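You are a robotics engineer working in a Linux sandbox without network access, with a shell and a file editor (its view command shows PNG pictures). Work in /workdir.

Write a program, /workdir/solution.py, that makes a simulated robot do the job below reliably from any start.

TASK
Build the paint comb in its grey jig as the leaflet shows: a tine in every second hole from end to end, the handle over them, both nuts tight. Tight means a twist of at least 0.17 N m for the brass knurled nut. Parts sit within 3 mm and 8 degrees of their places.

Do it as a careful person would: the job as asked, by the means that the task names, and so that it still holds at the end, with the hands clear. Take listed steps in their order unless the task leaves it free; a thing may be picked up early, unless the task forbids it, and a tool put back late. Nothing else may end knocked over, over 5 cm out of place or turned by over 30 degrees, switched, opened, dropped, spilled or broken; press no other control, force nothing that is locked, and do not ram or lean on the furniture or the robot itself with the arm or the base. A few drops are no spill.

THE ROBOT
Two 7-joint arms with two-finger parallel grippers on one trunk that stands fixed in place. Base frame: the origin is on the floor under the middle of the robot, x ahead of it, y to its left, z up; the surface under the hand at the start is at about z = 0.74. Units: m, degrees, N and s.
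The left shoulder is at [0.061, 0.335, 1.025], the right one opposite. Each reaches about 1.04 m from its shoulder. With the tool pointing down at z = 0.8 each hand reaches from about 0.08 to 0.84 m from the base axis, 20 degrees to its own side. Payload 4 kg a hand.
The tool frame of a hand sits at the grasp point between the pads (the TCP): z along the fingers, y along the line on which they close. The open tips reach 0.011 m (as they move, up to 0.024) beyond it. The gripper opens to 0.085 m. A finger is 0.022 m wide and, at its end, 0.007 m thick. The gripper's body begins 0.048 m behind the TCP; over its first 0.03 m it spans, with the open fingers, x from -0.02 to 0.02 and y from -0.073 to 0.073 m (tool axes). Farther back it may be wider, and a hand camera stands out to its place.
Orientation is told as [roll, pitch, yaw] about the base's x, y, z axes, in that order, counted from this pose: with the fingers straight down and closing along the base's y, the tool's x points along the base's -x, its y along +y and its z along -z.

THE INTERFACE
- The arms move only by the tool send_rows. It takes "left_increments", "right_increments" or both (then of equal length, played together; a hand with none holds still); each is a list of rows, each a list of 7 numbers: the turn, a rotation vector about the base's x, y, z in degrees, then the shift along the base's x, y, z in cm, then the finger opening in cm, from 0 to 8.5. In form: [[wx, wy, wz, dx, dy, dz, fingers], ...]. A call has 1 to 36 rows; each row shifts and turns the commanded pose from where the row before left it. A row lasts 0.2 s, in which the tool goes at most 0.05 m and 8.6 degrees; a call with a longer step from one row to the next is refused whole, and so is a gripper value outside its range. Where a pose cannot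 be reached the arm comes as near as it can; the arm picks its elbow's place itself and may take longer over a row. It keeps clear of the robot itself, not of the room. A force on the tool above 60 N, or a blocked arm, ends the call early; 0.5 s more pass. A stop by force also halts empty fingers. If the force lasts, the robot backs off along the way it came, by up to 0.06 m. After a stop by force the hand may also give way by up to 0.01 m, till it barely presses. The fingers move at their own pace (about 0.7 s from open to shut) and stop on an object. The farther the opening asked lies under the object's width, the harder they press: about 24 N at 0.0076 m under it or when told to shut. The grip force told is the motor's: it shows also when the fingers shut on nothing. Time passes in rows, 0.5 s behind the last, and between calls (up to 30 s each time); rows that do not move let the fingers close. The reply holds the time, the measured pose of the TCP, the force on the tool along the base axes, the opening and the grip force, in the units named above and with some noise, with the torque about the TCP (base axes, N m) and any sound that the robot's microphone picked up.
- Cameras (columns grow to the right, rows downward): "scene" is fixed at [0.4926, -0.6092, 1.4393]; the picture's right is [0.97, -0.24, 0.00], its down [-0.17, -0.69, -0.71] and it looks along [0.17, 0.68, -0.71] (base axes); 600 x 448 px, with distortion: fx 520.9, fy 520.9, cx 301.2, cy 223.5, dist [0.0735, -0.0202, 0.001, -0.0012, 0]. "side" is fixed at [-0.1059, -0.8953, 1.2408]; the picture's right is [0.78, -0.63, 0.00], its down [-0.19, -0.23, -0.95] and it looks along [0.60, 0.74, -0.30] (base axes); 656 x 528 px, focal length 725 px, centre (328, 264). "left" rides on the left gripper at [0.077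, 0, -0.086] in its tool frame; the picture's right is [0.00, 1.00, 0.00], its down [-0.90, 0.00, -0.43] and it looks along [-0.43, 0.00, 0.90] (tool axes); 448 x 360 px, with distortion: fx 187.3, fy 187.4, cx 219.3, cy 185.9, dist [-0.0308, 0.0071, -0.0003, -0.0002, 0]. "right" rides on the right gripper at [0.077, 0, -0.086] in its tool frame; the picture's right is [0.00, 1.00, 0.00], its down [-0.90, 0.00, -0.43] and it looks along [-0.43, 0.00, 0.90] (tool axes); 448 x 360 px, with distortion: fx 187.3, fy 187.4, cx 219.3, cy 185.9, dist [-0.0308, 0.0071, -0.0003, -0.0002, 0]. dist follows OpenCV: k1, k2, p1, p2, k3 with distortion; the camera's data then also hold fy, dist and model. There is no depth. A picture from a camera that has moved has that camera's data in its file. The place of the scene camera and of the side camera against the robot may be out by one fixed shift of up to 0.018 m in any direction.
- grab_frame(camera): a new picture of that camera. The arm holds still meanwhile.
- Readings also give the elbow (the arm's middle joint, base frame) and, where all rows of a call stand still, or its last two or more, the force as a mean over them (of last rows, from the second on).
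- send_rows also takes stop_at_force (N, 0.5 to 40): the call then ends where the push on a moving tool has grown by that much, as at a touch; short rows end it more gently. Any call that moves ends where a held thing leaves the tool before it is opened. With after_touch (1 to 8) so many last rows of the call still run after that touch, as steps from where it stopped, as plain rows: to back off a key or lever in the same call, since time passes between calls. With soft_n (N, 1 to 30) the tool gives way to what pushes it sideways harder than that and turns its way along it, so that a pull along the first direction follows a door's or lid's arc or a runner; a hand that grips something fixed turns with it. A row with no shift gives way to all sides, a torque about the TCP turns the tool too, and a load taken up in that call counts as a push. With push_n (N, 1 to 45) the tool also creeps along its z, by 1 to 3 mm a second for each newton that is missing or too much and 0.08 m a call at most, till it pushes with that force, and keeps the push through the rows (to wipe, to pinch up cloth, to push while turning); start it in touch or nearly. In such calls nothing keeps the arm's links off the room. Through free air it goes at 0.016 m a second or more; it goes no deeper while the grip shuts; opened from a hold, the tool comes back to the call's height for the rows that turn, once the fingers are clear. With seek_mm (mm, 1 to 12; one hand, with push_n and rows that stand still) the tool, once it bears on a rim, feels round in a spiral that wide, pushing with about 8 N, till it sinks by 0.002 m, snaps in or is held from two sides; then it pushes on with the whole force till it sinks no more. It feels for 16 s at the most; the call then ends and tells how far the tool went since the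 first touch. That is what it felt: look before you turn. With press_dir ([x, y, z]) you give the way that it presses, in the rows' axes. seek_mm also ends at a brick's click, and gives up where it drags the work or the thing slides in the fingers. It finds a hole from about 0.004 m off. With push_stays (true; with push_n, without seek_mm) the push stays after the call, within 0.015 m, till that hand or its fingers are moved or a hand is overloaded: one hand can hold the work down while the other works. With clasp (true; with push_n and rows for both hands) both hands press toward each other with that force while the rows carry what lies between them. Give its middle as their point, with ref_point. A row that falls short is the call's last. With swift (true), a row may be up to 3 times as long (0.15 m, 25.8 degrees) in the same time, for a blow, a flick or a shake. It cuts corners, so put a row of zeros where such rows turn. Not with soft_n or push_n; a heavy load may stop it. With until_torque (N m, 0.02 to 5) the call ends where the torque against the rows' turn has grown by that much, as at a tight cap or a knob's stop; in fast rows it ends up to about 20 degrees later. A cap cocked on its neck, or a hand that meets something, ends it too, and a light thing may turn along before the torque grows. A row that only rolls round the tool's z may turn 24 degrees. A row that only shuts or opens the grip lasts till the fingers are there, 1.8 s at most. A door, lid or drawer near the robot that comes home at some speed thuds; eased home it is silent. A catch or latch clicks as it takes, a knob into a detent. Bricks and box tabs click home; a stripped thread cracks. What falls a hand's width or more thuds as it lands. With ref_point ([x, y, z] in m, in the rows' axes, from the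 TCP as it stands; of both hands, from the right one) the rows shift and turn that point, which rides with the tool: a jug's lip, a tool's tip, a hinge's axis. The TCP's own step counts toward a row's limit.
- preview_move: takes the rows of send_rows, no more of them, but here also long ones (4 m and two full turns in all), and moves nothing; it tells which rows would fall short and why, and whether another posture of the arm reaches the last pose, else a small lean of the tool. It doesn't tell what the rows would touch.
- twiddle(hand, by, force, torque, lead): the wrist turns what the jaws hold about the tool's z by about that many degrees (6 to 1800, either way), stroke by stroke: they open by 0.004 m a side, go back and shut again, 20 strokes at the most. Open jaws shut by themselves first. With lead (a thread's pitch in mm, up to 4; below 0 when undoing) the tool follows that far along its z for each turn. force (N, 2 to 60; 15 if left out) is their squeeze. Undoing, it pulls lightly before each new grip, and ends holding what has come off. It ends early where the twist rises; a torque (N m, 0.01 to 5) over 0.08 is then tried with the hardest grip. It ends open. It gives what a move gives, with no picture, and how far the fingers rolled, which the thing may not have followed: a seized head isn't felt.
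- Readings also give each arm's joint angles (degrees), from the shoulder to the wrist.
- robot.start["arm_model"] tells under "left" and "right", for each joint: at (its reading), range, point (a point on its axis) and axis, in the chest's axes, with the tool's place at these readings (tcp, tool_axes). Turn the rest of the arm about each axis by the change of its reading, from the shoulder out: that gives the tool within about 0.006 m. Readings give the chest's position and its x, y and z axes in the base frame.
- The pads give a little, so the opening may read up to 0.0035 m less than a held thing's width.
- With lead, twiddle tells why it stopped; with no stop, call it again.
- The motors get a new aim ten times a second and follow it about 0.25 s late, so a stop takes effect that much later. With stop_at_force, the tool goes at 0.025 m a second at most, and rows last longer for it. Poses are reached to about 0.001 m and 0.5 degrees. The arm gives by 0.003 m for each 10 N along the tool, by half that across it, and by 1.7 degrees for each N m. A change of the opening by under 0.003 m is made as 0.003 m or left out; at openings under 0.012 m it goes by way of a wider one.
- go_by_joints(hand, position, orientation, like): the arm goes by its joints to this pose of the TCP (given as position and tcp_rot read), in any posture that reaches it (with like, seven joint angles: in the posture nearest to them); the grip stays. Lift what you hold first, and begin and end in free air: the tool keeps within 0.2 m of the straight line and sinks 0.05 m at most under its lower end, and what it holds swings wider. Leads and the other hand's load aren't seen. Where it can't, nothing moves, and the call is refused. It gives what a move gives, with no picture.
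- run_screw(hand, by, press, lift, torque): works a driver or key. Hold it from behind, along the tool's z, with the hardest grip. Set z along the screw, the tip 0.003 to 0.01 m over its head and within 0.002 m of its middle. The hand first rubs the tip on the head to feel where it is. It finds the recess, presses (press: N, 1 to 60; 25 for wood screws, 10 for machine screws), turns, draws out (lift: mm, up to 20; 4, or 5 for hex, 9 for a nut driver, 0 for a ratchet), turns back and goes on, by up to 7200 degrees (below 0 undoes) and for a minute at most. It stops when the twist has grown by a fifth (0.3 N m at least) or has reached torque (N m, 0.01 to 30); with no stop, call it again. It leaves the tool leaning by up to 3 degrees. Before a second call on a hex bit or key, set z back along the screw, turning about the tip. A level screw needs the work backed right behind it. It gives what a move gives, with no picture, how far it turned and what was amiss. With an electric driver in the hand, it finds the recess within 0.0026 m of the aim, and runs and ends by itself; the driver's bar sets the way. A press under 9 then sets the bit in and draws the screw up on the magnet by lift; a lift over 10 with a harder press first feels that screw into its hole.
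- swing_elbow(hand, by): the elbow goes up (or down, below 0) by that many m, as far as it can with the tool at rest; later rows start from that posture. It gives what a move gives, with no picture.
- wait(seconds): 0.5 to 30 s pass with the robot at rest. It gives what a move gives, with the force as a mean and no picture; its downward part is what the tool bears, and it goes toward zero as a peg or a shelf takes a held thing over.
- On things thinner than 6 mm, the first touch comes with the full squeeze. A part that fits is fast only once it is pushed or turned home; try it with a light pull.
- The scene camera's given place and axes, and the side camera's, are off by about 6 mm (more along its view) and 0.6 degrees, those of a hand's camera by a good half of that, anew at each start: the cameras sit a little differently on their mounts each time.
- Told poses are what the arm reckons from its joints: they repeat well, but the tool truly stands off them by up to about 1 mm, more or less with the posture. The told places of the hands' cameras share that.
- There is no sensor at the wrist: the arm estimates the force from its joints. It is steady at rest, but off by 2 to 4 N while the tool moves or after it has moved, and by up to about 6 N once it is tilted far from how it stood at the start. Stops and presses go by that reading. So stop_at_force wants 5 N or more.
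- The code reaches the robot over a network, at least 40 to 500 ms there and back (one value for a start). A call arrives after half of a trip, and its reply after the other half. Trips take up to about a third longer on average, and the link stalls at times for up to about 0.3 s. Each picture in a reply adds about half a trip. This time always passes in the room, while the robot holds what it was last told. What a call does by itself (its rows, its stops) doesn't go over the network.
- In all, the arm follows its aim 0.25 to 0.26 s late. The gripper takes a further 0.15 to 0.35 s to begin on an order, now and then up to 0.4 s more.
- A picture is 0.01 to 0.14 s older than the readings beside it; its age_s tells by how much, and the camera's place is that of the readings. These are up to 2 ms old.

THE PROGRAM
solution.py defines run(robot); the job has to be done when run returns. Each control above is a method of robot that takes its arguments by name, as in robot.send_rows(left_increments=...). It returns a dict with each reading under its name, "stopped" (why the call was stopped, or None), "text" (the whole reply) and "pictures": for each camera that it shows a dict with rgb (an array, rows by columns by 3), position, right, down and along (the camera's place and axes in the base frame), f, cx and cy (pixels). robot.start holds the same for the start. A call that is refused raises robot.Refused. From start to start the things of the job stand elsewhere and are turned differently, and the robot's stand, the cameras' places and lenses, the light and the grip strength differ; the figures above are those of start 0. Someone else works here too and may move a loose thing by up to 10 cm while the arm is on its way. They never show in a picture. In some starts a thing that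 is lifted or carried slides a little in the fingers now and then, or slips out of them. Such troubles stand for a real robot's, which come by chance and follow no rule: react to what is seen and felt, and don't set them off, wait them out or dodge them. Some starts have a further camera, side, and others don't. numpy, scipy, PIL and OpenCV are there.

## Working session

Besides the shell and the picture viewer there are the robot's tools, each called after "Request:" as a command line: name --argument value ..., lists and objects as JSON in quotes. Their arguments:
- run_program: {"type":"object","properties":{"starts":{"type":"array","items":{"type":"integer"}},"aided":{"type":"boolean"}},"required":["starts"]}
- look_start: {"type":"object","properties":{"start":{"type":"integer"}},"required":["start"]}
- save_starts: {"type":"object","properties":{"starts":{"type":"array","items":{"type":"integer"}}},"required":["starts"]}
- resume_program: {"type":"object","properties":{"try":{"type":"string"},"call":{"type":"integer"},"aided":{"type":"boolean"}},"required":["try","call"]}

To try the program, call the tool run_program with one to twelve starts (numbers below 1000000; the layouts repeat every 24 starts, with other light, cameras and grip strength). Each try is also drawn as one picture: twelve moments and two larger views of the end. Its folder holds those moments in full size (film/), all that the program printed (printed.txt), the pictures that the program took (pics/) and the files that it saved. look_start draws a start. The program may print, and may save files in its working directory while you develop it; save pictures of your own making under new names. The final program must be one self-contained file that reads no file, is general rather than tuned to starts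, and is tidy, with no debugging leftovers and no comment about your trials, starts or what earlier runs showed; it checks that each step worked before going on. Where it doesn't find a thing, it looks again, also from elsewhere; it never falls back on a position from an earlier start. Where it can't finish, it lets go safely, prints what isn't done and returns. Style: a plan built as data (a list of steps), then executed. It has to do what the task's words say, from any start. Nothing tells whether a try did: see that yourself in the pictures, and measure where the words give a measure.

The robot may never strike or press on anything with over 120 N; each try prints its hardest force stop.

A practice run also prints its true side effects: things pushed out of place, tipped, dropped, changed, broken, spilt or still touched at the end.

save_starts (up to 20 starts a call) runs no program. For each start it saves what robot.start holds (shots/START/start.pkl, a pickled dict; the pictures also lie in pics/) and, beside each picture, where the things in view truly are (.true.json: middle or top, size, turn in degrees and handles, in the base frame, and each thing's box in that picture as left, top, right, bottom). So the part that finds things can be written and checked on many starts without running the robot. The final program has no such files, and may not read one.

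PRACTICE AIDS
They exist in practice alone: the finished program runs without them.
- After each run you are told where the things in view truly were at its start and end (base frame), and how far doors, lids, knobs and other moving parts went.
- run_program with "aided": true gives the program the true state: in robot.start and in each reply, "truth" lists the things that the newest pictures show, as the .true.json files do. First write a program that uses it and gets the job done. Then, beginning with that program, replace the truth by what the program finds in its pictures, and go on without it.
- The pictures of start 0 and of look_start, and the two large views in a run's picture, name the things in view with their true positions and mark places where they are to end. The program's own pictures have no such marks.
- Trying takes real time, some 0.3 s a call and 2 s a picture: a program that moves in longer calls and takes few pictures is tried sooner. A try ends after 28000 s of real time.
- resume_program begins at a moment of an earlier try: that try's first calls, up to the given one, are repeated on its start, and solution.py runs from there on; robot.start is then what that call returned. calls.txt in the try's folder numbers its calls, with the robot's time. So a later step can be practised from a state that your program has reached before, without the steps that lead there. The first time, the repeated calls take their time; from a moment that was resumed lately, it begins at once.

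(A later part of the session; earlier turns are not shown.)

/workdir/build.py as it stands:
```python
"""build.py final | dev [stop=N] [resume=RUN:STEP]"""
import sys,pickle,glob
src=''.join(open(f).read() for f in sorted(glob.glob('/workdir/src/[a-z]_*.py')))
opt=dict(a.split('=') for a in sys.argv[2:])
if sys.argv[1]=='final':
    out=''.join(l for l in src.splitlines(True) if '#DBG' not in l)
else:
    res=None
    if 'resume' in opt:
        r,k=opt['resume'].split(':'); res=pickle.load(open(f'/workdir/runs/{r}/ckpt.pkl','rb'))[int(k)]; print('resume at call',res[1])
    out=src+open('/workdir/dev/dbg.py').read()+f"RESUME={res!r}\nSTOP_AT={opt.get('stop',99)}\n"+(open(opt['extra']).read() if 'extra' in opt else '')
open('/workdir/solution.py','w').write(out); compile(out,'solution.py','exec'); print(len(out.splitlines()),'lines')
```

```bash
cd /workdir && tail -c +28800 src/e_job.py; cat tmp/s.sh; cat dev/dbg.py
```

```text
m((hand.rows_to(raised(on_nut(first + (last - first) * k / count), -drop * k / count))
                        for k in range(1, count + 1)), [])

        def viewpoint():
            nonlocal axis, middle
            axis = (self.work @ seat)[:3, 3]
            middle = hand.free_yaw(axis)
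            return raised(on_nut(middle + sweep / 2), 0.05)

        if self.fitted[-1][0] is not NUT or apart(self.fitted[-1][1], seat) > 0.01:
            self.fit_part(NUT, raised(seat, THREAD_LENGTH))
        grip, axis, middle = NUT.grips[0], (self.work @ seat)[:3, 3], 0
        hands = sorted(self.hands.values(), key=lambda hand: hand is not self.hand)
        for (lean, sweep), hand in product(STROKES, hands):
            if all(hand.reaches(on_nut(hand.free_yaw(axis) + k * sweep / 2)) for k in (-1, 0, 1)):
                break
        else:
            raise Setback("the nut is out of reach")
        trace("screw", hand.side, lean, sweep) #DBG
        hand.opening = grip.width + PLAY
        self.visit_work(hand, viewpoint)
        viewpoint()
        if hand.feel(on_nut(middle + sweep / 2), 0.004) > 0.003:
            hand.rise(0.05)
            raise Setback("the fingers did not come down round the nut")
        needed, turned = 360 * THREAD_LENGTH / THREAD_PITCH, 0
        while turned < needed + 1500:
            height = THREAD_LENGTH * max(1 - turned / needed, 0)
            seen, score = refit(hand.look(), NUT, frame(axis + (0, 0, height)), leeway(3, 3, 0))
            trace("nut", turned, brief(inverse(frame(axis)) @ seen), round(score, 2)) #DBG
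            if score > 0.4:
                axis = axis + 0.6 * np.r_[seen[:2, 3] - axis[:2], 0]
            hand.move(on_nut(middle + sweep / 2))
            if not hand.shut_on(grip):
                hand.opening = grip.width + PLAY
                hand.run(hand.still())
                hand.rise(0.05)
                if self.fitted[-1][1] is not seat:
                    self.lost[NUT] = self.work @ self.fitted.pop()[1]
                raise Setback("the fingers did not shut on the nut")
            self.fitted[-1] = NUT, seat
            rows = arc(middle + sweep / 2, middle - sweep / 2, 0.001)
            turned += sweep
            hand.opening = grip.width + 0.009
            checking = turned > needed + 100
            hand.run(rows + hand.still() + arc(middle - sweep / 2, middle + (15 if checking else sweep / 2), 0))
            if checking:
                torque = float(np.interp(turned - needed, (400, 1000), TIGHT))
                hand.reading = self.robot.twiddle(hand=hand.side, by=30, force=30, torque=torque, lead=1)
                trace_call(hand, 0, {}) #DBG
                hand.resync()
                if "twist" in (hand.reading["stopped"] or ""):
                    break
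                hand.run(hand.rows_to(on_nut(hand.aim[3])) + arc(hand.aim[3], middle + sweep / 2, 0))
        else:
            hand.rise(0.05)
            raise Setback("the nut does not get tight")
        hand.rise(0.03)
        if not self.sits(hand, NUT, seat):
            raise Setback("the nut is tight, but not down on the handle")

    def withdraw(self):
        for hand in self.hands.values():
            if hand.load:
                self.put_down(hand)
            hand.park()


def nut_seat(place, height=0.0):
    return shift(place, 0, BAR_HEIGHT + PLATE_HEIGHT + height)


PLAN = [
    ("look over the tines and nuts", Job.look_over, "right", (TINE, NUT)),
    ("look over the bar and handle", Job.look_over, "left", (BAR, HANDLE)),
    ("find the jig", Job.find_work),
    ("lay the bar in the jig", Job.fit_part, BAR, shift()),
    *[(f"put a tine into hole {hole}", Job.fit_part, TINE, shift(*BAR.holes[hole - 1])) for hole in (1, 3, 5, 7, 9)],
    ("set the handle over the tines", Job.fit_part, HANDLE, shift(z=BAR_HEIGHT)),
    ("set the first nut on its stud", Job.fit_part, NUT, nut_seat(STUD_PLACES[0], THREAD_LENGTH)),
    ("tighten the first nut", Job.tighten, nut_seat(STUD_PLACES[0])),
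    ("set the second nut on its stud", Job.fit_part, NUT, nut_seat(STUD_PLACES[1], THREAD_LENGTH)),
    ("tighten the second nut", Job.tighten, nut_seat(STUD_PLACES[1])),
]
ATTEMPTS = 20


def perform(job, name, action, *arguments):
    """Does one step, with further attempts after a setback. Returns whether it is done."""
    for _ in range(ATTEMPTS):
        try:
            job.unwind()
            action(job, *arguments)
            return True
        except (Setback, job.robot.Refused, ValueError, cv2.error) as trouble:   # the last two: a fit that broke down
            print(f"{name}: {trouble}")
            trace("SETBACK", name, trouble, "" if isinstance(trouble, Setback) else traceback.format_exc()) #DBG
            job.recover(trouble)
    return False


def run(robot):
    job = Job(robot)
    for number, step in enumerate(PLAN):
        if not checkpoint(job, number, step[0]): continue #DBG
        if not perform(job, *step):
            print("Not done:", "; ".join(name for name, *_ in PLAN[number:]))
            break
    else:
        print("The comb is built.")
    perform(job, "take the hands away", Job.withdraw)
#!/bin/bash
# s.sh run [pattern] : short story of a run
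grep -hE "${2:-STEP|SETBACK|DROP|TRUE|plan |sunk|rest |Traceback|Error|screw|push}" /workdir/runs/$1/debug.txt | grep -v '^ *[0-9.]* #[0-9]*    [lr] ' | sed -E 's/-0\.0\b/0/g; s/\.0\b//g; s/\.[0-9]\b//g; s/ +/ /g; s/#[0-9]+ //; s/SETBACK .*(jig|hole [0-9]|tines|its stud|nut) (the|no) /!! \2 /; s/, \(0, 0, 0[.0-9]*\)//; s/slipped out of the fingers/slipped/' | grep -v 'slipped$' | cut -c1-${3:-150}


# ---- development wrapper
import pickle, base64, traceback, time as _time
_DBG=open('debug.txt','w'); _LOG=[]; _CK={}; _S={'t':0,'calls':0,'step':''}
_MODELS={m.name:m for m in globals().values() if isinstance(m,Model)}
def brief(T): return '(%.1f %.1f %.1f|%.1f %.1f %.1f)'%(*(T[:3,3]*1e3),*angles(T))
def trace(*a): print('%6.1f #%d'%(_S['t'],_S['calls']),*[str(x).replace("'",'').replace('np.float64','') for x in a],file=_DBG,flush=True)
def trace_call(h,n,o):
    r=h.reading; extra=[l[:150] for l in r['text'].split('\n') if not l.startswith(('left','right','chest','t:'))]
    now=np.r_[h.pose[:3,3],angles(h.pose)]; e=now-h.aim; e[3]=wrap(e[3]); e[:3]*=1e3
    trace('  ',h.side[0],n,brief(h.pose),'e[%s]'%' '.join('%.1f'%x for x in e),'F',r.get(h.side+'_mean force',h.read('ft_force')),'Tz',h.read('torque')[2],'w',h.read('grip_width'),h.read('grasp_force'),'j7',h.read('joint angles')[6],'WOUND %s'%h.read('joint angles') if h.is_wound_up else '',o.get('stop_at_force',''),extra or '')
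def remember_view(picture,hand_pose,opening,mount):
    p=dict(picture); p['rgb']=cv2.imencode('.png',np.ascontiguousarray(p['rgb']))[1]
    items=[]; _LOG.append(dict(t=_S['t'],call=_S['calls'],step=_S['step'],picture=p,hand_pose=hand_pose,opening=opening,mount=mount,items=items,truth=_S.get('truth')))
    trace('   view',len(_LOG)-1); return items
class _Pk(pickle.Pickler):
    def persistent_id(s,o): return ('m',o.name) if isinstance(o,Model) else None
class _Un(pickle.Unpickler):
    def persistent_load(s,p): return _MODELS[p[1]]
def _state(job):
    import io; f=io.BytesIO()
    _Pk(f).dump(dict(job={k:v for k,v in vars(job).items() if k not in('robot','hands','hand')},hand=job.hand and job.hand.side,hands={s:{k:v for k,v in vars(h).items() if k not in('robot','reading')}|{'reading':{k:v for k,v in h.reading.items() if k not in('pictures','truth')}} for s,h in job.hands.items()}))
    return f.getvalue()
def checkpoint(job,number,name):
    if RESUME and number<RESUME[0]: return False
    if number>=STOP_AT: return False
    if RESUME and number==RESUME[0]:
        import io; st=_Un(io.BytesIO(base64.b64decode(RESUME[2]))).load(); vars(job).update(st['job']); job.hand=job.hands.get(st['hand']); _S['calls']=RESUME[1]
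        for s,h in job.hands.items(): vars(h).update(st['hands'][s])
    _S['step']=name; _CK[number]=(number,_S['calls'],base64.b64encode(_state(job)).decode()); trace('STEP',number,name)
    return True
class _Robot:
    def __init__(s,r): s._r=r; s.start=r.start; s.Refused=r.Refused
    def __getattr__(s,k):
        def call(**kw):
            _S['calls']+=1; r=getattr(s._r,k)(**kw); _S['t']=r.get('t',_S['t']); _S['truth']=r.get('truth',_S.get('truth')); return r
        return call
_run=run
def run(robot):
    try: _run(_Robot(robot))
    except Exception: trace(traceback.format_exc()); raise
    finally:
        for e in _LOG: e['items']=[(m.name,*r) for m,*r in e['items']]
        pickle.dump(_LOG,open('log.pkl','wb')); pickle.dump(_CK,open('ckpt.pkl','wb'))
_LAYOUTS={0: [0.628, 0.05, 0.578, 0.228], 1: [0.678, 0.15, 0.661, 0.422], 2: [0.678, 0.15, 0.68, 0.403], 3: [0.624, 0.044, 0.611, 0.322], 4: [0.728, 0.1, 0.736, 0.282], 5: [0.668, 0.065, 0.632, 0.348], 6: [0.629, 0.077, 0.612, 0.292], 7: [0.728, 0.1, 0.73, 0.299], 8: [0.684, 0.16, 0.671, 0.466], 9: [0.678, 0.25, 0.65, 0.486], 10: [0.677, 0.07, 0.615, 0.375], 11: [0.678, 0.1, 0.678, 0.377], 12: [0.628, 0.1, 0.578, 0.334], 13: [0.628, 0.05, 0.567, 0.324], 14: [0.678, 0.15, 0.679, 0.423], 15: [0.678, 0.15, 0.675, 0.554], 16: [0.628, 0.15, 0.568, 0.411], 17: [0.628, 0.25, 0.563, 0.54], 18: [0.678, 0.05, 0.625, 0.311], 19: [0.628, 0.2, 0.594, 0.397], 20: [0.678, 0.2, 0.685, 0.404], 21: [0.628, 0.15, 0.647, 0.327], 22: [0.674, 0.17, 0.676, 0.446], 23: [0.728, 0.15, 0.684, 0.381]}
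def layout_id(robot):
    T=robot.start['truth']; T=T['things'] if isinstance(T,dict) else T
    j=[t for t in T if 'jig' in t['name']][0]['centre'][:2]+[t for t in T if 'drilled' in t['name']][0]['centre'][:2]
    return min(_LAYOUTS,key=lambda s:np.abs(np.array(_LAYOUTS[s])-j).sum())
def show_truth(job,*names):
    T=job.robot.grab_frame(camera='scene').get('truth') or []
    trace('TRUTH',[(t['name'].split()[-1],t['centre'],t['yaw'],t['tilt']) for t in T if t['name'].split()[-1] in names and 'board' not in t['name']])
```

```bash
cd /workdir && cat src/b_vis.py
```

```text
# ------------------------------------------------------------------ seeing

class View:
    """One picture of a hand's camera, with its colour classes and the part that the hand hides."""

    def __init__(self, picture, hand_pose, opening, mount):
        u, _, vt = np.linalg.svd(np.array([picture["right"], picture["down"], picture["along"]], float).T)
        self.told = np.eye(4)
        self.told[:3, :3], self.told[:3, 3] = u @ vt, picture["position"]
        self.focal = np.array([picture["f"], picture.get("fy", picture["f"])])
        self.centre = np.array([picture["cx"], picture["cy"]])
        self.dist = np.array(picture.get("dist", np.zeros(5)), float)
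        self.remount(mount)
        self.rgb = cv2.GaussianBlur(np.asarray(picture["rgb"], np.float32), (0, 0), 0.6)
        self.open = np.ones(self.rgb.shape[:2], np.float32)
        self.hide([apply(hand_pose, solid) for solid in finger_solids(opening)])
        self.tints = self._classify()
        self.items = remember_view(picture, hand_pose, opening, mount) #DBG

    def remount(self, mount):
        self.camera = self.told @ mount
        self.to_camera = inverse(self.camera)

    def _classify(self):
        """Colour classes from 0 to 1, judged against the grey of the table."""
        shades = np.log(self.rgb + 4) @ np.float32([(1, 0, 1 / 3), (-1, -1, 1 / 3), (0, 1, 1 / 3)])
        red, blue, light = np.moveaxis(shades, 2, 0)
        table = (self.open > 0) & (abs(red) < 0.15) & (abs(blue - 0.05) < 0.14) & (light > 4.5) & (light < 5.45)
        if table.sum() > 500:
            red, blue, light = np.moveaxis(shades - np.median(shades[table], 0), 2, 0)
        else:
            red, blue, light = red, blue - 0.05, light - 5.0
        plain = ramp(abs(red) + abs(blue - 0.03), 0.30, 0.18)
        yellow = ramp(-blue - 1.6 * red, 0.12, 0.35) * ramp(red, -0.12, -0.02)
        teal = ramp(red, -0.08, -0.35) * ramp(blue - 0.3 * red, -0.08, 0.04)
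        return {"dark": ramp(light, -0.05, -0.55) * plain,
                "beech": ramp(red + 0.35 * blue, 0.085, 0.145) * ramp(red, 0.10, 0.18),
                "board": ramp(np.hypot(red - 0.18, blue + 0.29), 0.12, 0.06),
                "teal": teal,
                "not teal": 1 - teal,
                "green": ramp(red, 0.05, -0.30) * ramp(blue - 0.3 * red, -0.03, -0.12),
                "brass": np.maximum(yellow, ramp(light, 0.33, 0.45) * ramp(red, 0.14, 0.08))}

    def project(self, points):
        local = apply(self.to_camera, points)
        depth = np.maximum(local[..., 2], 0.005)
        x, y = np.clip(local[..., 0] / depth, -9, 9), np.clip(local[..., 1] / depth, -9, 9)
        k1, k2, p1, p2, k3 = self.dist
        r = np.minimum(x * x + y * y, 3.0)
        scale = 1 + r * (k1 + r * (k2 + r * k3))
        return np.stack([x * scale + 2 * p1 * x * y + p2 * (r + 2 * x * x),
                         y * scale + 2 * p2 * x * y + p1 * (r + 2 * y * y)], -1) * self.focal + self.centre

    def hide(self, solids):
        """Leaves out the parts of the picture that these convex solids cover."""
        for solid in solids:
            hull = cv2.convexHull(np.round(self.project(solid)).astype(np.int32))
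            cv2.fillConvexPoly(self.open, hull, 0.0)
            cv2.polylines(self.open, [hull], True, 0.0, 3)

    def without(self, solids, above=0.0):
        view = copy.copy(self)
        view.open = self.open.copy()
        view.hide([solid for solid in solids if solid[:, 2].max() > above])
        return view

    @staticmethod
    def sample(image, pixels):
        pixels = np.asarray(pixels, np.float32)
        flat = pixels.reshape(len(pixels), -1, 2)
        values = cv2.remap(np.asarray(image, np.float32), flat[..., 0], flat[..., 1], cv2.INTER_LINEAR)
        return values.reshape(pixels.shape[:-1] + image.shape[2:])

    def shows(self, pixels):
        return self.sample(self.open, pixels) > 0.99


@dataclass
class Marks:
    """Points of a model, each measured in a view along one direction."""
    view: View
    points: np.ndarray
    directions: np.ndarray
    places: np.ndarray
    spread: float             # pixels
    worth: np.ndarray         # what each mark adds to the proof of the sides, and of the ends

    def misses(self, pose):
        return (self.view.project(apply(pose, self.points)) * self.directions).sum(1) - self.places

    def agreement(self, pose):
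        sides, ends = self.worth[abs(self.misses(pose)) < 1.2].sum(0)
        return min(sides, 1) * (0.4 + 0.6 * min(ends, 1))


def outline(view, model, pose):
    """Points on the model's silhouette and the outward directions there."""
    hulls = []
    for solid in model.solids:
        pixels = view.project(apply(pose, solid))
        order = cv2.convexHull(pixels.astype(np.float32), returnPoints=False).ravel()
        corners, pixels = solid[order], pixels[order]
        sides = np.roll(pixels, -1, 0) - pixels
        lengths = np.linalg.norm(sides, axis=1) + 1e-9
        hulls.append((corners, pixels, np.c_[sides[:, 1], -sides[:, 0]] / lengths[:, None], lengths))
    points, directions = [], []
    for corners, _, normals, lengths in hulls:
        counts = np.clip(np.round(lengths / 2.5), 1, 80).astype(int)
        side = np.repeat(np.arange(len(counts)), counts)
        along = np.concatenate([(np.arange(n) + 0.5) / n for n in counts])[:, None]
        points.append(corners[side] * (1 - along) + np.roll(corners, -1, 0)[side] * along)
        directions.append(normals[side])
    points, directions = np.vstack(points), np.vstack(directions)
    beyond = view.project(apply(pose, points)) + 0.7 * directions
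    free = np.ones(len(points), bool)
    for _, pixels, normals, _ in hulls:
        free &= (beyond @ normals.T - (pixels * normals).sum(1)).max(1) > 0
    return points[free], directions[free]


def profiles(view, model, pose, reach):
    """Looks along lines across the silhouette. Returns its marks, the lines' steps and how edge-like these are."""
    points, directions = outline(view, model, pose)
    pixels = view.project(apply(pose, points))
    steps = np.arange(-reach - 2, reach + 2.1, 0.5)
    lines = pixels[:, None] + steps[None, :, None] * directions[:, None]
    colour, tint, shown = view.sample(view.rgb, lines), view.sample(view.tints[model.tint], lines), view.shows(lines)
    slope = np.linalg.norm(colour[:, 2:] - colour[:, :-2], axis=2)
    crest = (slope / (ndimage.maximum_filter1d(slope, 7) + 1e-6)) ** 2
    sharp = slope / (ndimage.uniform_filter1d(colour[:, 1:-1].mean(2), 13) + 4)
    # beside a dark thing there may be a shadow that is darker still
    if model.tint == "dark":
        leaving = ramp(tint[:, :-8], 0.0, 0.2) * ramp(sharp[:, 3:-3], 0.03, 0.11)
    else:
        leaving = ramp(tint[:, :-8] - tint[:, 8:], 0.1, 0.5) * ramp(sharp[:, 3:-3], 0.005, 0.04)
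    shown = shown[:, :-8] & shown[:, 8:]
    merit = np.where(shown, crest[:, 3:-3] * leaving, 0.25)
    in_view = shown[:, shown.shape[1] // 2]
    lengthwise = view.project(apply(pose, points + (0.001, 0, 0))) - pixels
    at_end = abs((lengthwise * directions).sum(1)) > 0.6 * np.linalg.norm(lengthwise, axis=1)
    groups = np.c_[~at_end, at_end] | model.is_round
    worth = groups / np.maximum(groups[in_view].sum(0), np.maximum(groups.sum(0) * (0.4, 0.25), 1))
    return Marks(view, points, directions, (pixels * directions).sum(1), 0.5, worth), steps[4:-4], merit


def edge_marks(view, model, pose, reach):
    """Finds the model's silhouette within reach pixels of where the pose puts it."""
    marks, steps, merit = profiles(view, model, pose, reach + 1)
    best = (merit * np.exp(-0.5 * (steps / (reach + 0.5)) ** 2))[:, 2:-2].argmax(1)
    window = best[:, None] + np.arange(5)
    peak = np.take_along_axis(merit, window, 1)
    weights = np.maximum(peak - 0.4 * peak.max(1, keepdims=True), 0) + 1e-9
    found = peak[:, 2] > 0.35
    places = marks.places + (weights * steps[window]).sum(1) / weights.sum(1)
    worth = marks.worth[found]
    if model.is_round:
        worth[:, 1] = 1 / max(found.sum(), 1)
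    return Marks(view, marks.points[found], marks.directions[found], places[found], marks.spread, worth)


def hole_marks(view, model, pose, reach):
    """Finds the model's holes, as colourless spots, within reach pixels of where the pose puts them."""
    points, places, expected = [], [], 0
    for hole in model.holes:
        centre = apply(pose, hole)
        pixel = view.project(centre)
        radius = view.focal[0] * model.bore / 2 / max(apply(view.to_camera, centre)[2], 0.05)
        size = int(reach + 1.7 * radius + 3)
        grid = np.dstack(np.meshgrid(np.arange(-size, size + 1), np.arange(-size, size + 1))) + np.round(pixel)
        distance = np.linalg.norm(grid - pixel, axis=2)
        if radius < 1.4 or not view.shows(grid)[distance < radius + 2].all():
            continue
        expected += 1
        colour = view.sample(view.rgb, grid) @ np.float32((-1, 1, 0) if model.tint == "teal" else (1, 0, -1))
        palest = np.where(distance <= reach, cv2.GaussianBlur(colour, (0, 0), 0.6 * radius), np.inf).argmin()
        spot = grid.reshape(-1, 2)[palest]
        for _ in range(2):
            distance = np.linalg.norm(grid - spot, axis=2)
            core, ring = distance < 1.2 * radius + 1.2, abs(distance - 1.3 * radius - 2) < 1
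            around = np.median(colour[ring])
            depth = around - colour[core].min()
            weights = ramp(around - colour, 0.25 * depth, 0.6 * depth + 1e-6) * core + 1e-9
            spot = (weights[..., None] * grid).sum((0, 1)) / weights.sum()
        if depth > 0.15 * around > 0 and np.percentile(colour[ring], 15) > around - 0.6 * depth:
            points += [hole, hole]
            places += list(spot)
    return Marks(view, np.reshape(points, (-1, 3)), np.tile(np.eye(2), (len(points) // 2, 1)), np.array(places),
                 0.15, np.full((len(points), 2), 0.5 / max(expected, 1)))


def gradient(misses, freedom, step):
    """How the misses change when each part of a step changes by as much as it is free to."""
    error = misses(step)
    return np.array([misses(step + 0.01 * change) - error for change in np.diag(freedom)[freedom > 0]]).T / 0.01


def solve(misses, freedom, step):
    """Improves a step by robust least squares; each of its parts is expected to lie within its freedom."""
    free, slopes = freedom > 0, gradient(misses, freedom, step)
    scaled = step[free] / freedom[free]
    error = misses(step) - slopes @ scaled
    for tolerance in (8, 4, 2, 2, 2):
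        weights = 1 / (1 + ((error + slopes @ scaled) / tolerance) ** 2)
        scaled = -np.linalg.solve(slopes.T @ (weights[:, None] * slopes) + np.eye(free.sum()),
                                  slopes.T @ (weights * error))
    step = np.zeros(len(step))
    step[free] = scaled * freedom[free]
    return step


def consensus(sights, guess, freedom):
    """The step from a guess that puts most of the silhouettes on edges. A sight is a view and a model."""
    reach, slopes, merits = 24, [], []
    for view, model in sights:
        marks, _, merit = profiles(view, model, guess, reach)
        slopes.append(gradient(lambda step: marks.misses(guess @ nudge(step)), freedom, np.zeros(6)))
        merits.append(merit * (marks.worth @ (0.6, 0.4))[:, None] / len(sights))
    slopes, merits = np.vstack(slopes).astype(np.float32), np.vstack(merits)
    scatter = np.random.default_rng(0).normal(size=(2400, slopes.shape[1])).astype(np.float32)
    best, rows = 0 * scatter[:1], np.arange(len(slopes))
    for scale in (1, 0.3, 0.1, 0.04):
        blur = np.clip(0.4 * scale * np.linalg.norm(slopes, axis=1).mean(), 1, 6)
        trials = np.vstack([best, np.resize(best, scatter.shape) + scale * scatter])
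        columns = np.clip(2 * (trials @ slopes.T + reach) + 0.5, 0, 4 * reach).astype(np.intp)
        scores = ndimage.gaussian_filter1d(merits, blur)[rows, columns].sum(1) * np.hypot(1, blur / 2)
        best = trials[np.argsort(0.01 * (trials ** 2).sum(1) - scores)[:int(60 * scale) + 4]]
    step = np.zeros(6)
    step[freedom > 0] = best[0] * freedom[freedom > 0]
    return step


def polish(sights, guess, freedom, step, finder, reaches):
    """Draws a step from a guess onto marks. Returns the step and how well it agrees, from 0 to 1."""
    for reach in reaches:
        found = [finder(view, model, guess @ nudge(step), reach) for view, model in sights]
        step = solve(lambda trial: np.hstack([marks.misses(guess @ nudge(trial)) / marks.spread for marks in found]),
                     freedom, step)
    return step, np.mean([marks.agreement(guess @ nudge(step)) for marks in found])


def fit(sights, guess, freedom):
    """Fits a thing by its silhouette and then, more finely, by its holes. Returns its pose and a score up to 1."""
    sights = [(view, model) for view, model in sights
              if view.shows(view.project(apply(guess, filling(model)))).mean() > 0.1]
    if not sights:
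        return guess, 0.0
    step, score = polish(sights, guess, freedom, consensus(sights, guess, freedom), edge_marks, (2, 1.5))
    pose = guess @ nudge(step)
    drilled = [(view, model) for view, model in sights if model.holes]
    if drilled and score > 0.2:
        step, agreement = polish(drilled, pose, freedom / 4, np.zeros(6), hole_marks, (3, 2))
        if agreement > 0.6:
            return pose @ nudge(step), score + 0.3 * (1 - score)
    return pose, score


def refit(view, model, guess, freedom):
    return fit([(view, model)], guess, freedom)


def recheck(view, model, pose, freedom):
    """Fits a thing again, however it lies, with a freedom that is counted from the level."""
    level = frame(pose[:3, 3], angles(pose)[0])
    lie = inverse(level) @ pose
    found, score = refit(view, model.moved(lie), level, freedom)
    return found @ lie, score


def candidates(view, model, level, around, radius):
    """Level poses, best first, where the model's plan covers a patch of its own colour."""
    length, width, height = model.plan
    cell = 0.003 if length > 0.1 else 0.0015
    count = fft.next_fast_len(int((2 * radius + length + 0.03) / cell))
    axis = (np.arange(count) - count // 2) * cell
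    x, y = np.meshgrid(axis, axis)
    pixels = view.project(np.dstack([x + around[0], y + around[1], np.full(x.shape, level + height)]))
    evidence = (view.sample(view.tints[model.tint], pixels) - 0.4) * view.shows(pixels)
    spectrum = fft.rfft2(evidence.astype(np.float32))
    best, yaws = np.full(x.shape, -1.0), np.zeros(x.shape)
    for yaw in np.arange(0, 180, 4) if length > width else [0]:
        c, s = np.cos(np.radians(yaw)), np.sin(np.radians(yaw))
        outside = (np.maximum(abs(c * x + s * y) - length / 2, abs(c * y - s * x) - width / 2)
                   if length > width else np.hypot(x, y) - width / 2)
        inner, band = outside < 0, (outside > 0.003) & (outside < 0.003 + min(0.012, width / 2))
        kernel = fft.ifftshift(inner / inner.sum() - band / band.sum()).astype(np.float32)
        score = fft.irfft2(spectrum * fft.rfft2(kernel), x.shape)
        yaws[score > best] = yaw
        best = np.maximum(best, score)
    best[np.hypot(x, y) > radius] = -1
    poses = []
    while len(poses) < model.count + 2 and best.max() > 0.25:
        k = np.unravel_index(best.argmax(), best.shape)
        poses.append(frame((x[k] + around[0], y[k] + around[1], level), yaws[k]))
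        best[np.hypot(x - x[k], y - y[k]) < max(0.015, length / 3)] = -1
    return poses


def distinct(model, fits):
    """Of poses with their scores, the good ones that are not the same thing again, the surest first."""
    poses = []
    for pose, score in sorted(fits, key=lambda entry: -entry[1]):
        if score > model.least_score and all(apart(pose, other) > model.plan[1] * 0.7 for other in poses):
            poses.append(pose)
    return poses[:model.count]


def find(view, model, around, radius):
    """The poses of the upright things of this kind that one view shows within a radius of a pose."""
    fits = [refit(view, model, guess, model.freedom)
            for guess in candidates(view, model, model.levels[0], around[:2, 3], radius)]
    trace("find", model.name, [(brief(p), round(q, 2)) for p, q in fits if q > 0.3]) #DBG
    view.items += [(model, p, "%.2f" % q) for p, q in fits] #DBG
    return distinct(model, fits)


def rod_evidence(views, starts, ends, radius):
    """How much each of these lines looks like a thin steel rod, from 0 to 1."""
    points = starts[:, None] + np.linspace(0.1, 0.95, 12)[:, None] * (ends - starts)[:, None]
    total, count = 0.0, 5.0
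    for view in views:
        pixels = view.project(points)
        along = pixels[:, -1] - pixels[:, 0]
        length = np.linalg.norm(along, axis=1, keepdims=True) + 1e-6
        half = view.focal[0] * radius / np.maximum(apply(view.to_camera, points)[..., 2:], 0.05)
        across = half * (-1, -0.45, 0, 0.45, 1) + (-1.8, 0, 0, 0, 1.8)
        lines = pixels[:, :, None] + across[..., None] * (along[:, ::-1] * (1, -1) / length)[:, None, None]
        shades = view.sample(view.rgb, lines) @ np.float32([(1 / 3, 1), (1 / 3, 0), (1 / 3, -1)])
        inner, outer = shades[:, :, 1:-1], shades[:, :, (0, -1)]
        brighter, darker = inner.max(2) - outer.max(2), outer.min(2) - inner.min(2)
        excess = np.maximum(brighter[..., 0], 0) + np.maximum(darker, 0).sum(2)
        shown = view.shows(pixels) & (length > 5 * half[:, 0])
        total = total + (ramp(excess / (outer[..., 0].mean(2) + 20), 0.02, 0.25) * shown).sum(1)
        count = count + shown.sum(1)
    return total / count


def carve(views, model, around, radius, solids):
    """Lumps of the model's colour that the views agree on, each as its middle and its longest direction."""
    cell = 0.003 if model.is_round else 0.005
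    axis = np.arange(-radius, radius, cell)
    grid = np.stack(np.meshgrid(axis + around[0, 3], axis + around[1, 3], np.arange(TABLE + 0.003, 0.89, cell)), -1)
    votes = 0
    for view in views:
        tinted = ramp(view.tints[model.tint], 0.2, 0.6)
        verdicts = tinted * view.open - 0.7 * (1 - tinted) * view.without(solids).open
        votes = votes + view.sample(verdicts, view.project(grid))
    labels, _ = ndimage.label(votes > 1.2)
    lumps = []
    for number, part in enumerate(ndimage.find_objects(labels), 1):
        inside = labels[part] == number
        points, weights = grid[part][inside], (votes[part][inside] - 1) ** 2
        if 0.02 < len(points) * cell ** 3 / np.prod(np.ptp(np.vstack(model.solids), axis=0)) < 12:
            lumps.append((weights.sum(), np.average(points, 0, weights), longest_direction(points, weights)))
    return [lump[1:] for lump in sorted(lumps, key=lambda lump: -lump[0])[:model.count + 3]]


def coverage(views, model, pose):
    """How well a round thing's colour fills its silhouettes and ends there, from 0 to 1."""
    inside, outside = [], []
    for view in views:
        points, directions = outline(view, model, pose)
        centre = view.project(apply(pose, model.middle))
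        spokes = view.project(apply(pose, points)) - centre
        for values, pixels in ((inside, centre + np.multiply.outer((0.35, 0.55, 0.75), spokes)),
                               (outside, centre + 1.3 * spokes + 1.5 * directions)):
            values.extend(view.sample(view.tints[model.tint], pixels)[view.shows(pixels)])
    return sum(inside) / (len(inside) + 40) - sum(outside) / (len(outside) + 13)


def fit_upright(views, model, middle):
    """Fits a round thing that stands upright about there; it is set on its level if that is near."""
    sights = [(view, model) for view in views]
    pose, score = fit(sights, frame(middle - model.middle), leeway(3, 3, 4))
    level = min(model.levels, key=lambda level: abs(level - pose[2, 3]))
    if abs(level - pose[2, 3]) < 0.003:
        return fit(sights, raised(pose, level - pose[2, 3]), leeway(2, 2, 0))
    return pose, score


def fit_tine(views, middle):
    """Fits a tine by its head and, unless it hangs in a hole, by its shaft."""
    def shaft(yaws, leans):
        poses = np.array([frame(middle, yaw, lean) for yaw in yaws for lean in leans])
        axes = poses[:, :3, 2]
        evidence = rod_evidence(views, middle - axes * 0.008, middle - axes * (SHAFT + 0.004), 0.002)
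        evidence *= middle[2] - axes[:, 2] * (SHAFT + TINE.middle[2]) > TABLE - 0.004
        best = (evidence * (1 - 0.5 * ramp(-axes[:, 2], 0, 0.4))).argmax()   # a tip seldom points up
        return poses[best] @ shift(*-TINE.middle), evidence[best]

    upright, score = fit_upright(views, TINE, middle)
    middle = apply(upright, TINE.middle)
    pose, evidence = shaft(range(0, 360, 4), range(0, 181, 4))
    if middle[2] > TINE.levels[0] and (evidence < 0.5 or tilt(pose) < 15):
        return upright, score
    for spread in (6, 3):
        pose, score = fit([(view, TINE) for view in views], pose, leeway(2, 2, 2))
        middle = apply(pose, TINE.middle)
        steps = np.linspace(-spread, spread, 13)
        pose, evidence = shaft(bearing(-pose[:3, 2]) + steps, tilt(pose) + 2 * steps)
    trace("shaft", brief(pose), round(tilt(pose), 1), round(middle[2] * 1000, 1), round(score, 2), round(evidence, 2)) #DBG
    level = min((TABLE, BOARD), key=lambda level: abs(level + LYING_HEIGHT - middle[2]))
    if abs(level + LYING_HEIGHT - middle[2]) < 0.003:
        lean = LYING_TILT if abs(tilt(pose) - LYING_TILT) < (20 if on_clear_table(pose) else 7) else tilt(pose)
        pose = frame((*middle[:2], level + LYING_HEIGHT), bearing(-pose[:3, 2]), lean) @ shift(*-TINE.middle)
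    return pose, np.sqrt(score * ramp(evidence, 0.1, 0.5))


def fit_nut(views, middle):
    """Fits a nut that lies flat or else stands on its rim or leans."""
    pose, score = fit_upright(views, NUT, middle)
    if score > 0.7:
        return pose, score
    guesses = [frame(middle, yaw, lean) @ shift(*-NUT.middle) for lean in (30, 80) for yaw in range(0, 360, 45)]
    other, agreement = max((fit([(view, NUT) for view in views], guess, leeway(3, 3, 3, 12, 12)) for guess in guesses),
                           key=lambda entry: entry[1])
    return (other, agreement - 0.1) if agreement - 0.1 > score else (pose, score)


def fit_long(views, model, middle, direction):
    """Fits a long thing, trying each way in which it may be rolled about its length."""
    sights = [(view, model) for view in views]
    fits = []
    for roll in (0, 90, -90, 30, -30, 60, -60, 120, -120, 150, -150, 180):
        guess = frame(middle, bearing(direction), degrees(asin(direction[2])), roll) @ shift(*-model.middle * 0.8)
        pose, score = fit(sights, guess, leeway(15, 5, 5, 10 if roll else 0, 3, 2))
        if score > 0.2:
            pose, score = fit(sights, pose, leeway(6, 2, 2, 5 if roll else 0, 1, 1))
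        if model.rods:
            ends = np.array([apply(pose, [(x, 0, z) for z in heights]) for x, _, heights in model.rods])
            score *= 0.6 + 0.4 * ramp(rod_evidence(views, ends[:, 0], ends[:, 1], 0.003).mean(), 0.1, 0.6)
        fits.append((pose, score if roll else score + 0.1 * score))
        if fits[0][1] > 0.85:
            break
    return max(fits, key=lambda entry: entry[1])


def locate(views, model, around, radius, known):
    """Poses and scores of things of this kind, however they lie, that several views show among known things."""
    solids = [solid for other, pose in known for solid in other.placed(pose)]
    alike = [apply(pose, solid) for other, pose in known if other.tint == model.tint for solid in other.solids]
    views = [view.without(alike) for view in views]
    fits = []
    for middle, direction in carve(views, model, around, radius, solids):
        clear = [view.without(solids, above=middle[2] + 0.015) for view in views]
        if model.is_round:
            pose, score = (fit_tine if model is TINE else fit_nut)(clear, middle)
            fits.append((pose, 0.5 * score + 0.65 * coverage(clear, model, pose)))
        else:
            fits.append(fit_long(clear, model, middle, direction))
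    trace("locate", model.name, [(brief(p), round(q, 2)) for p, q in fits]) #DBG
    for view in views: view.items += [(model, p, "%.2f" % q) for p, q in fits] #DBG
    return fits


def board_points(views, around):
    """Points just under the top of the boards, as far as the views show these round a pose."""
    xs, ys = (0.004 * (round(middle / 0.004) + np.arange(-40, 41)) for middle in around[:2, 3])
    grid = box(xs, ys, (BOARD - 0.002,)).reshape(len(xs), len(ys), 3)
    votes = sum(view.sample((view.tints["board"] - 0.4) * view.open, view.project(grid)) for view in views)
    return grid[ndimage.binary_dilation(votes > 1)]


def adjust_mount(things, freedom, points, sightings):
    """Finds how a camera truly sits on its hand from things that it saw from several sides.

    A sighting is a view, a thing's number and the pixels of these points of it.
    Returns the mount, the things as they were found and the typical miss in pixels.
    """
    def placed(step):
        return [thing @ nudge(part) for thing, part in zip(things, step[6:].reshape(-1, 6))]

    def misses(step):
        poses = placed(step)
        for view in {view for view, _, _ in sightings}:
            view.remount(nudge(step[:6]))
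        return np.ravel([view.project(apply(poses[k], points)) - pixels for view, k, pixels in sightings])

    freedom = np.r_[leeway(3, 3, 6, 0.4, 0.4, 0.4), np.tile(freedom, len(things))]
    step = np.zeros(len(freedom))
    for _ in range(4):
        step = solve(lambda trial: misses(trial) / 0.3, freedom, step)
    return nudge(step[:6]), placed(step), float(np.percentile(abs(misses(step)), 80))
```

```bash
cd /workdir && python build.py dev
```

```text
1884 lines
```

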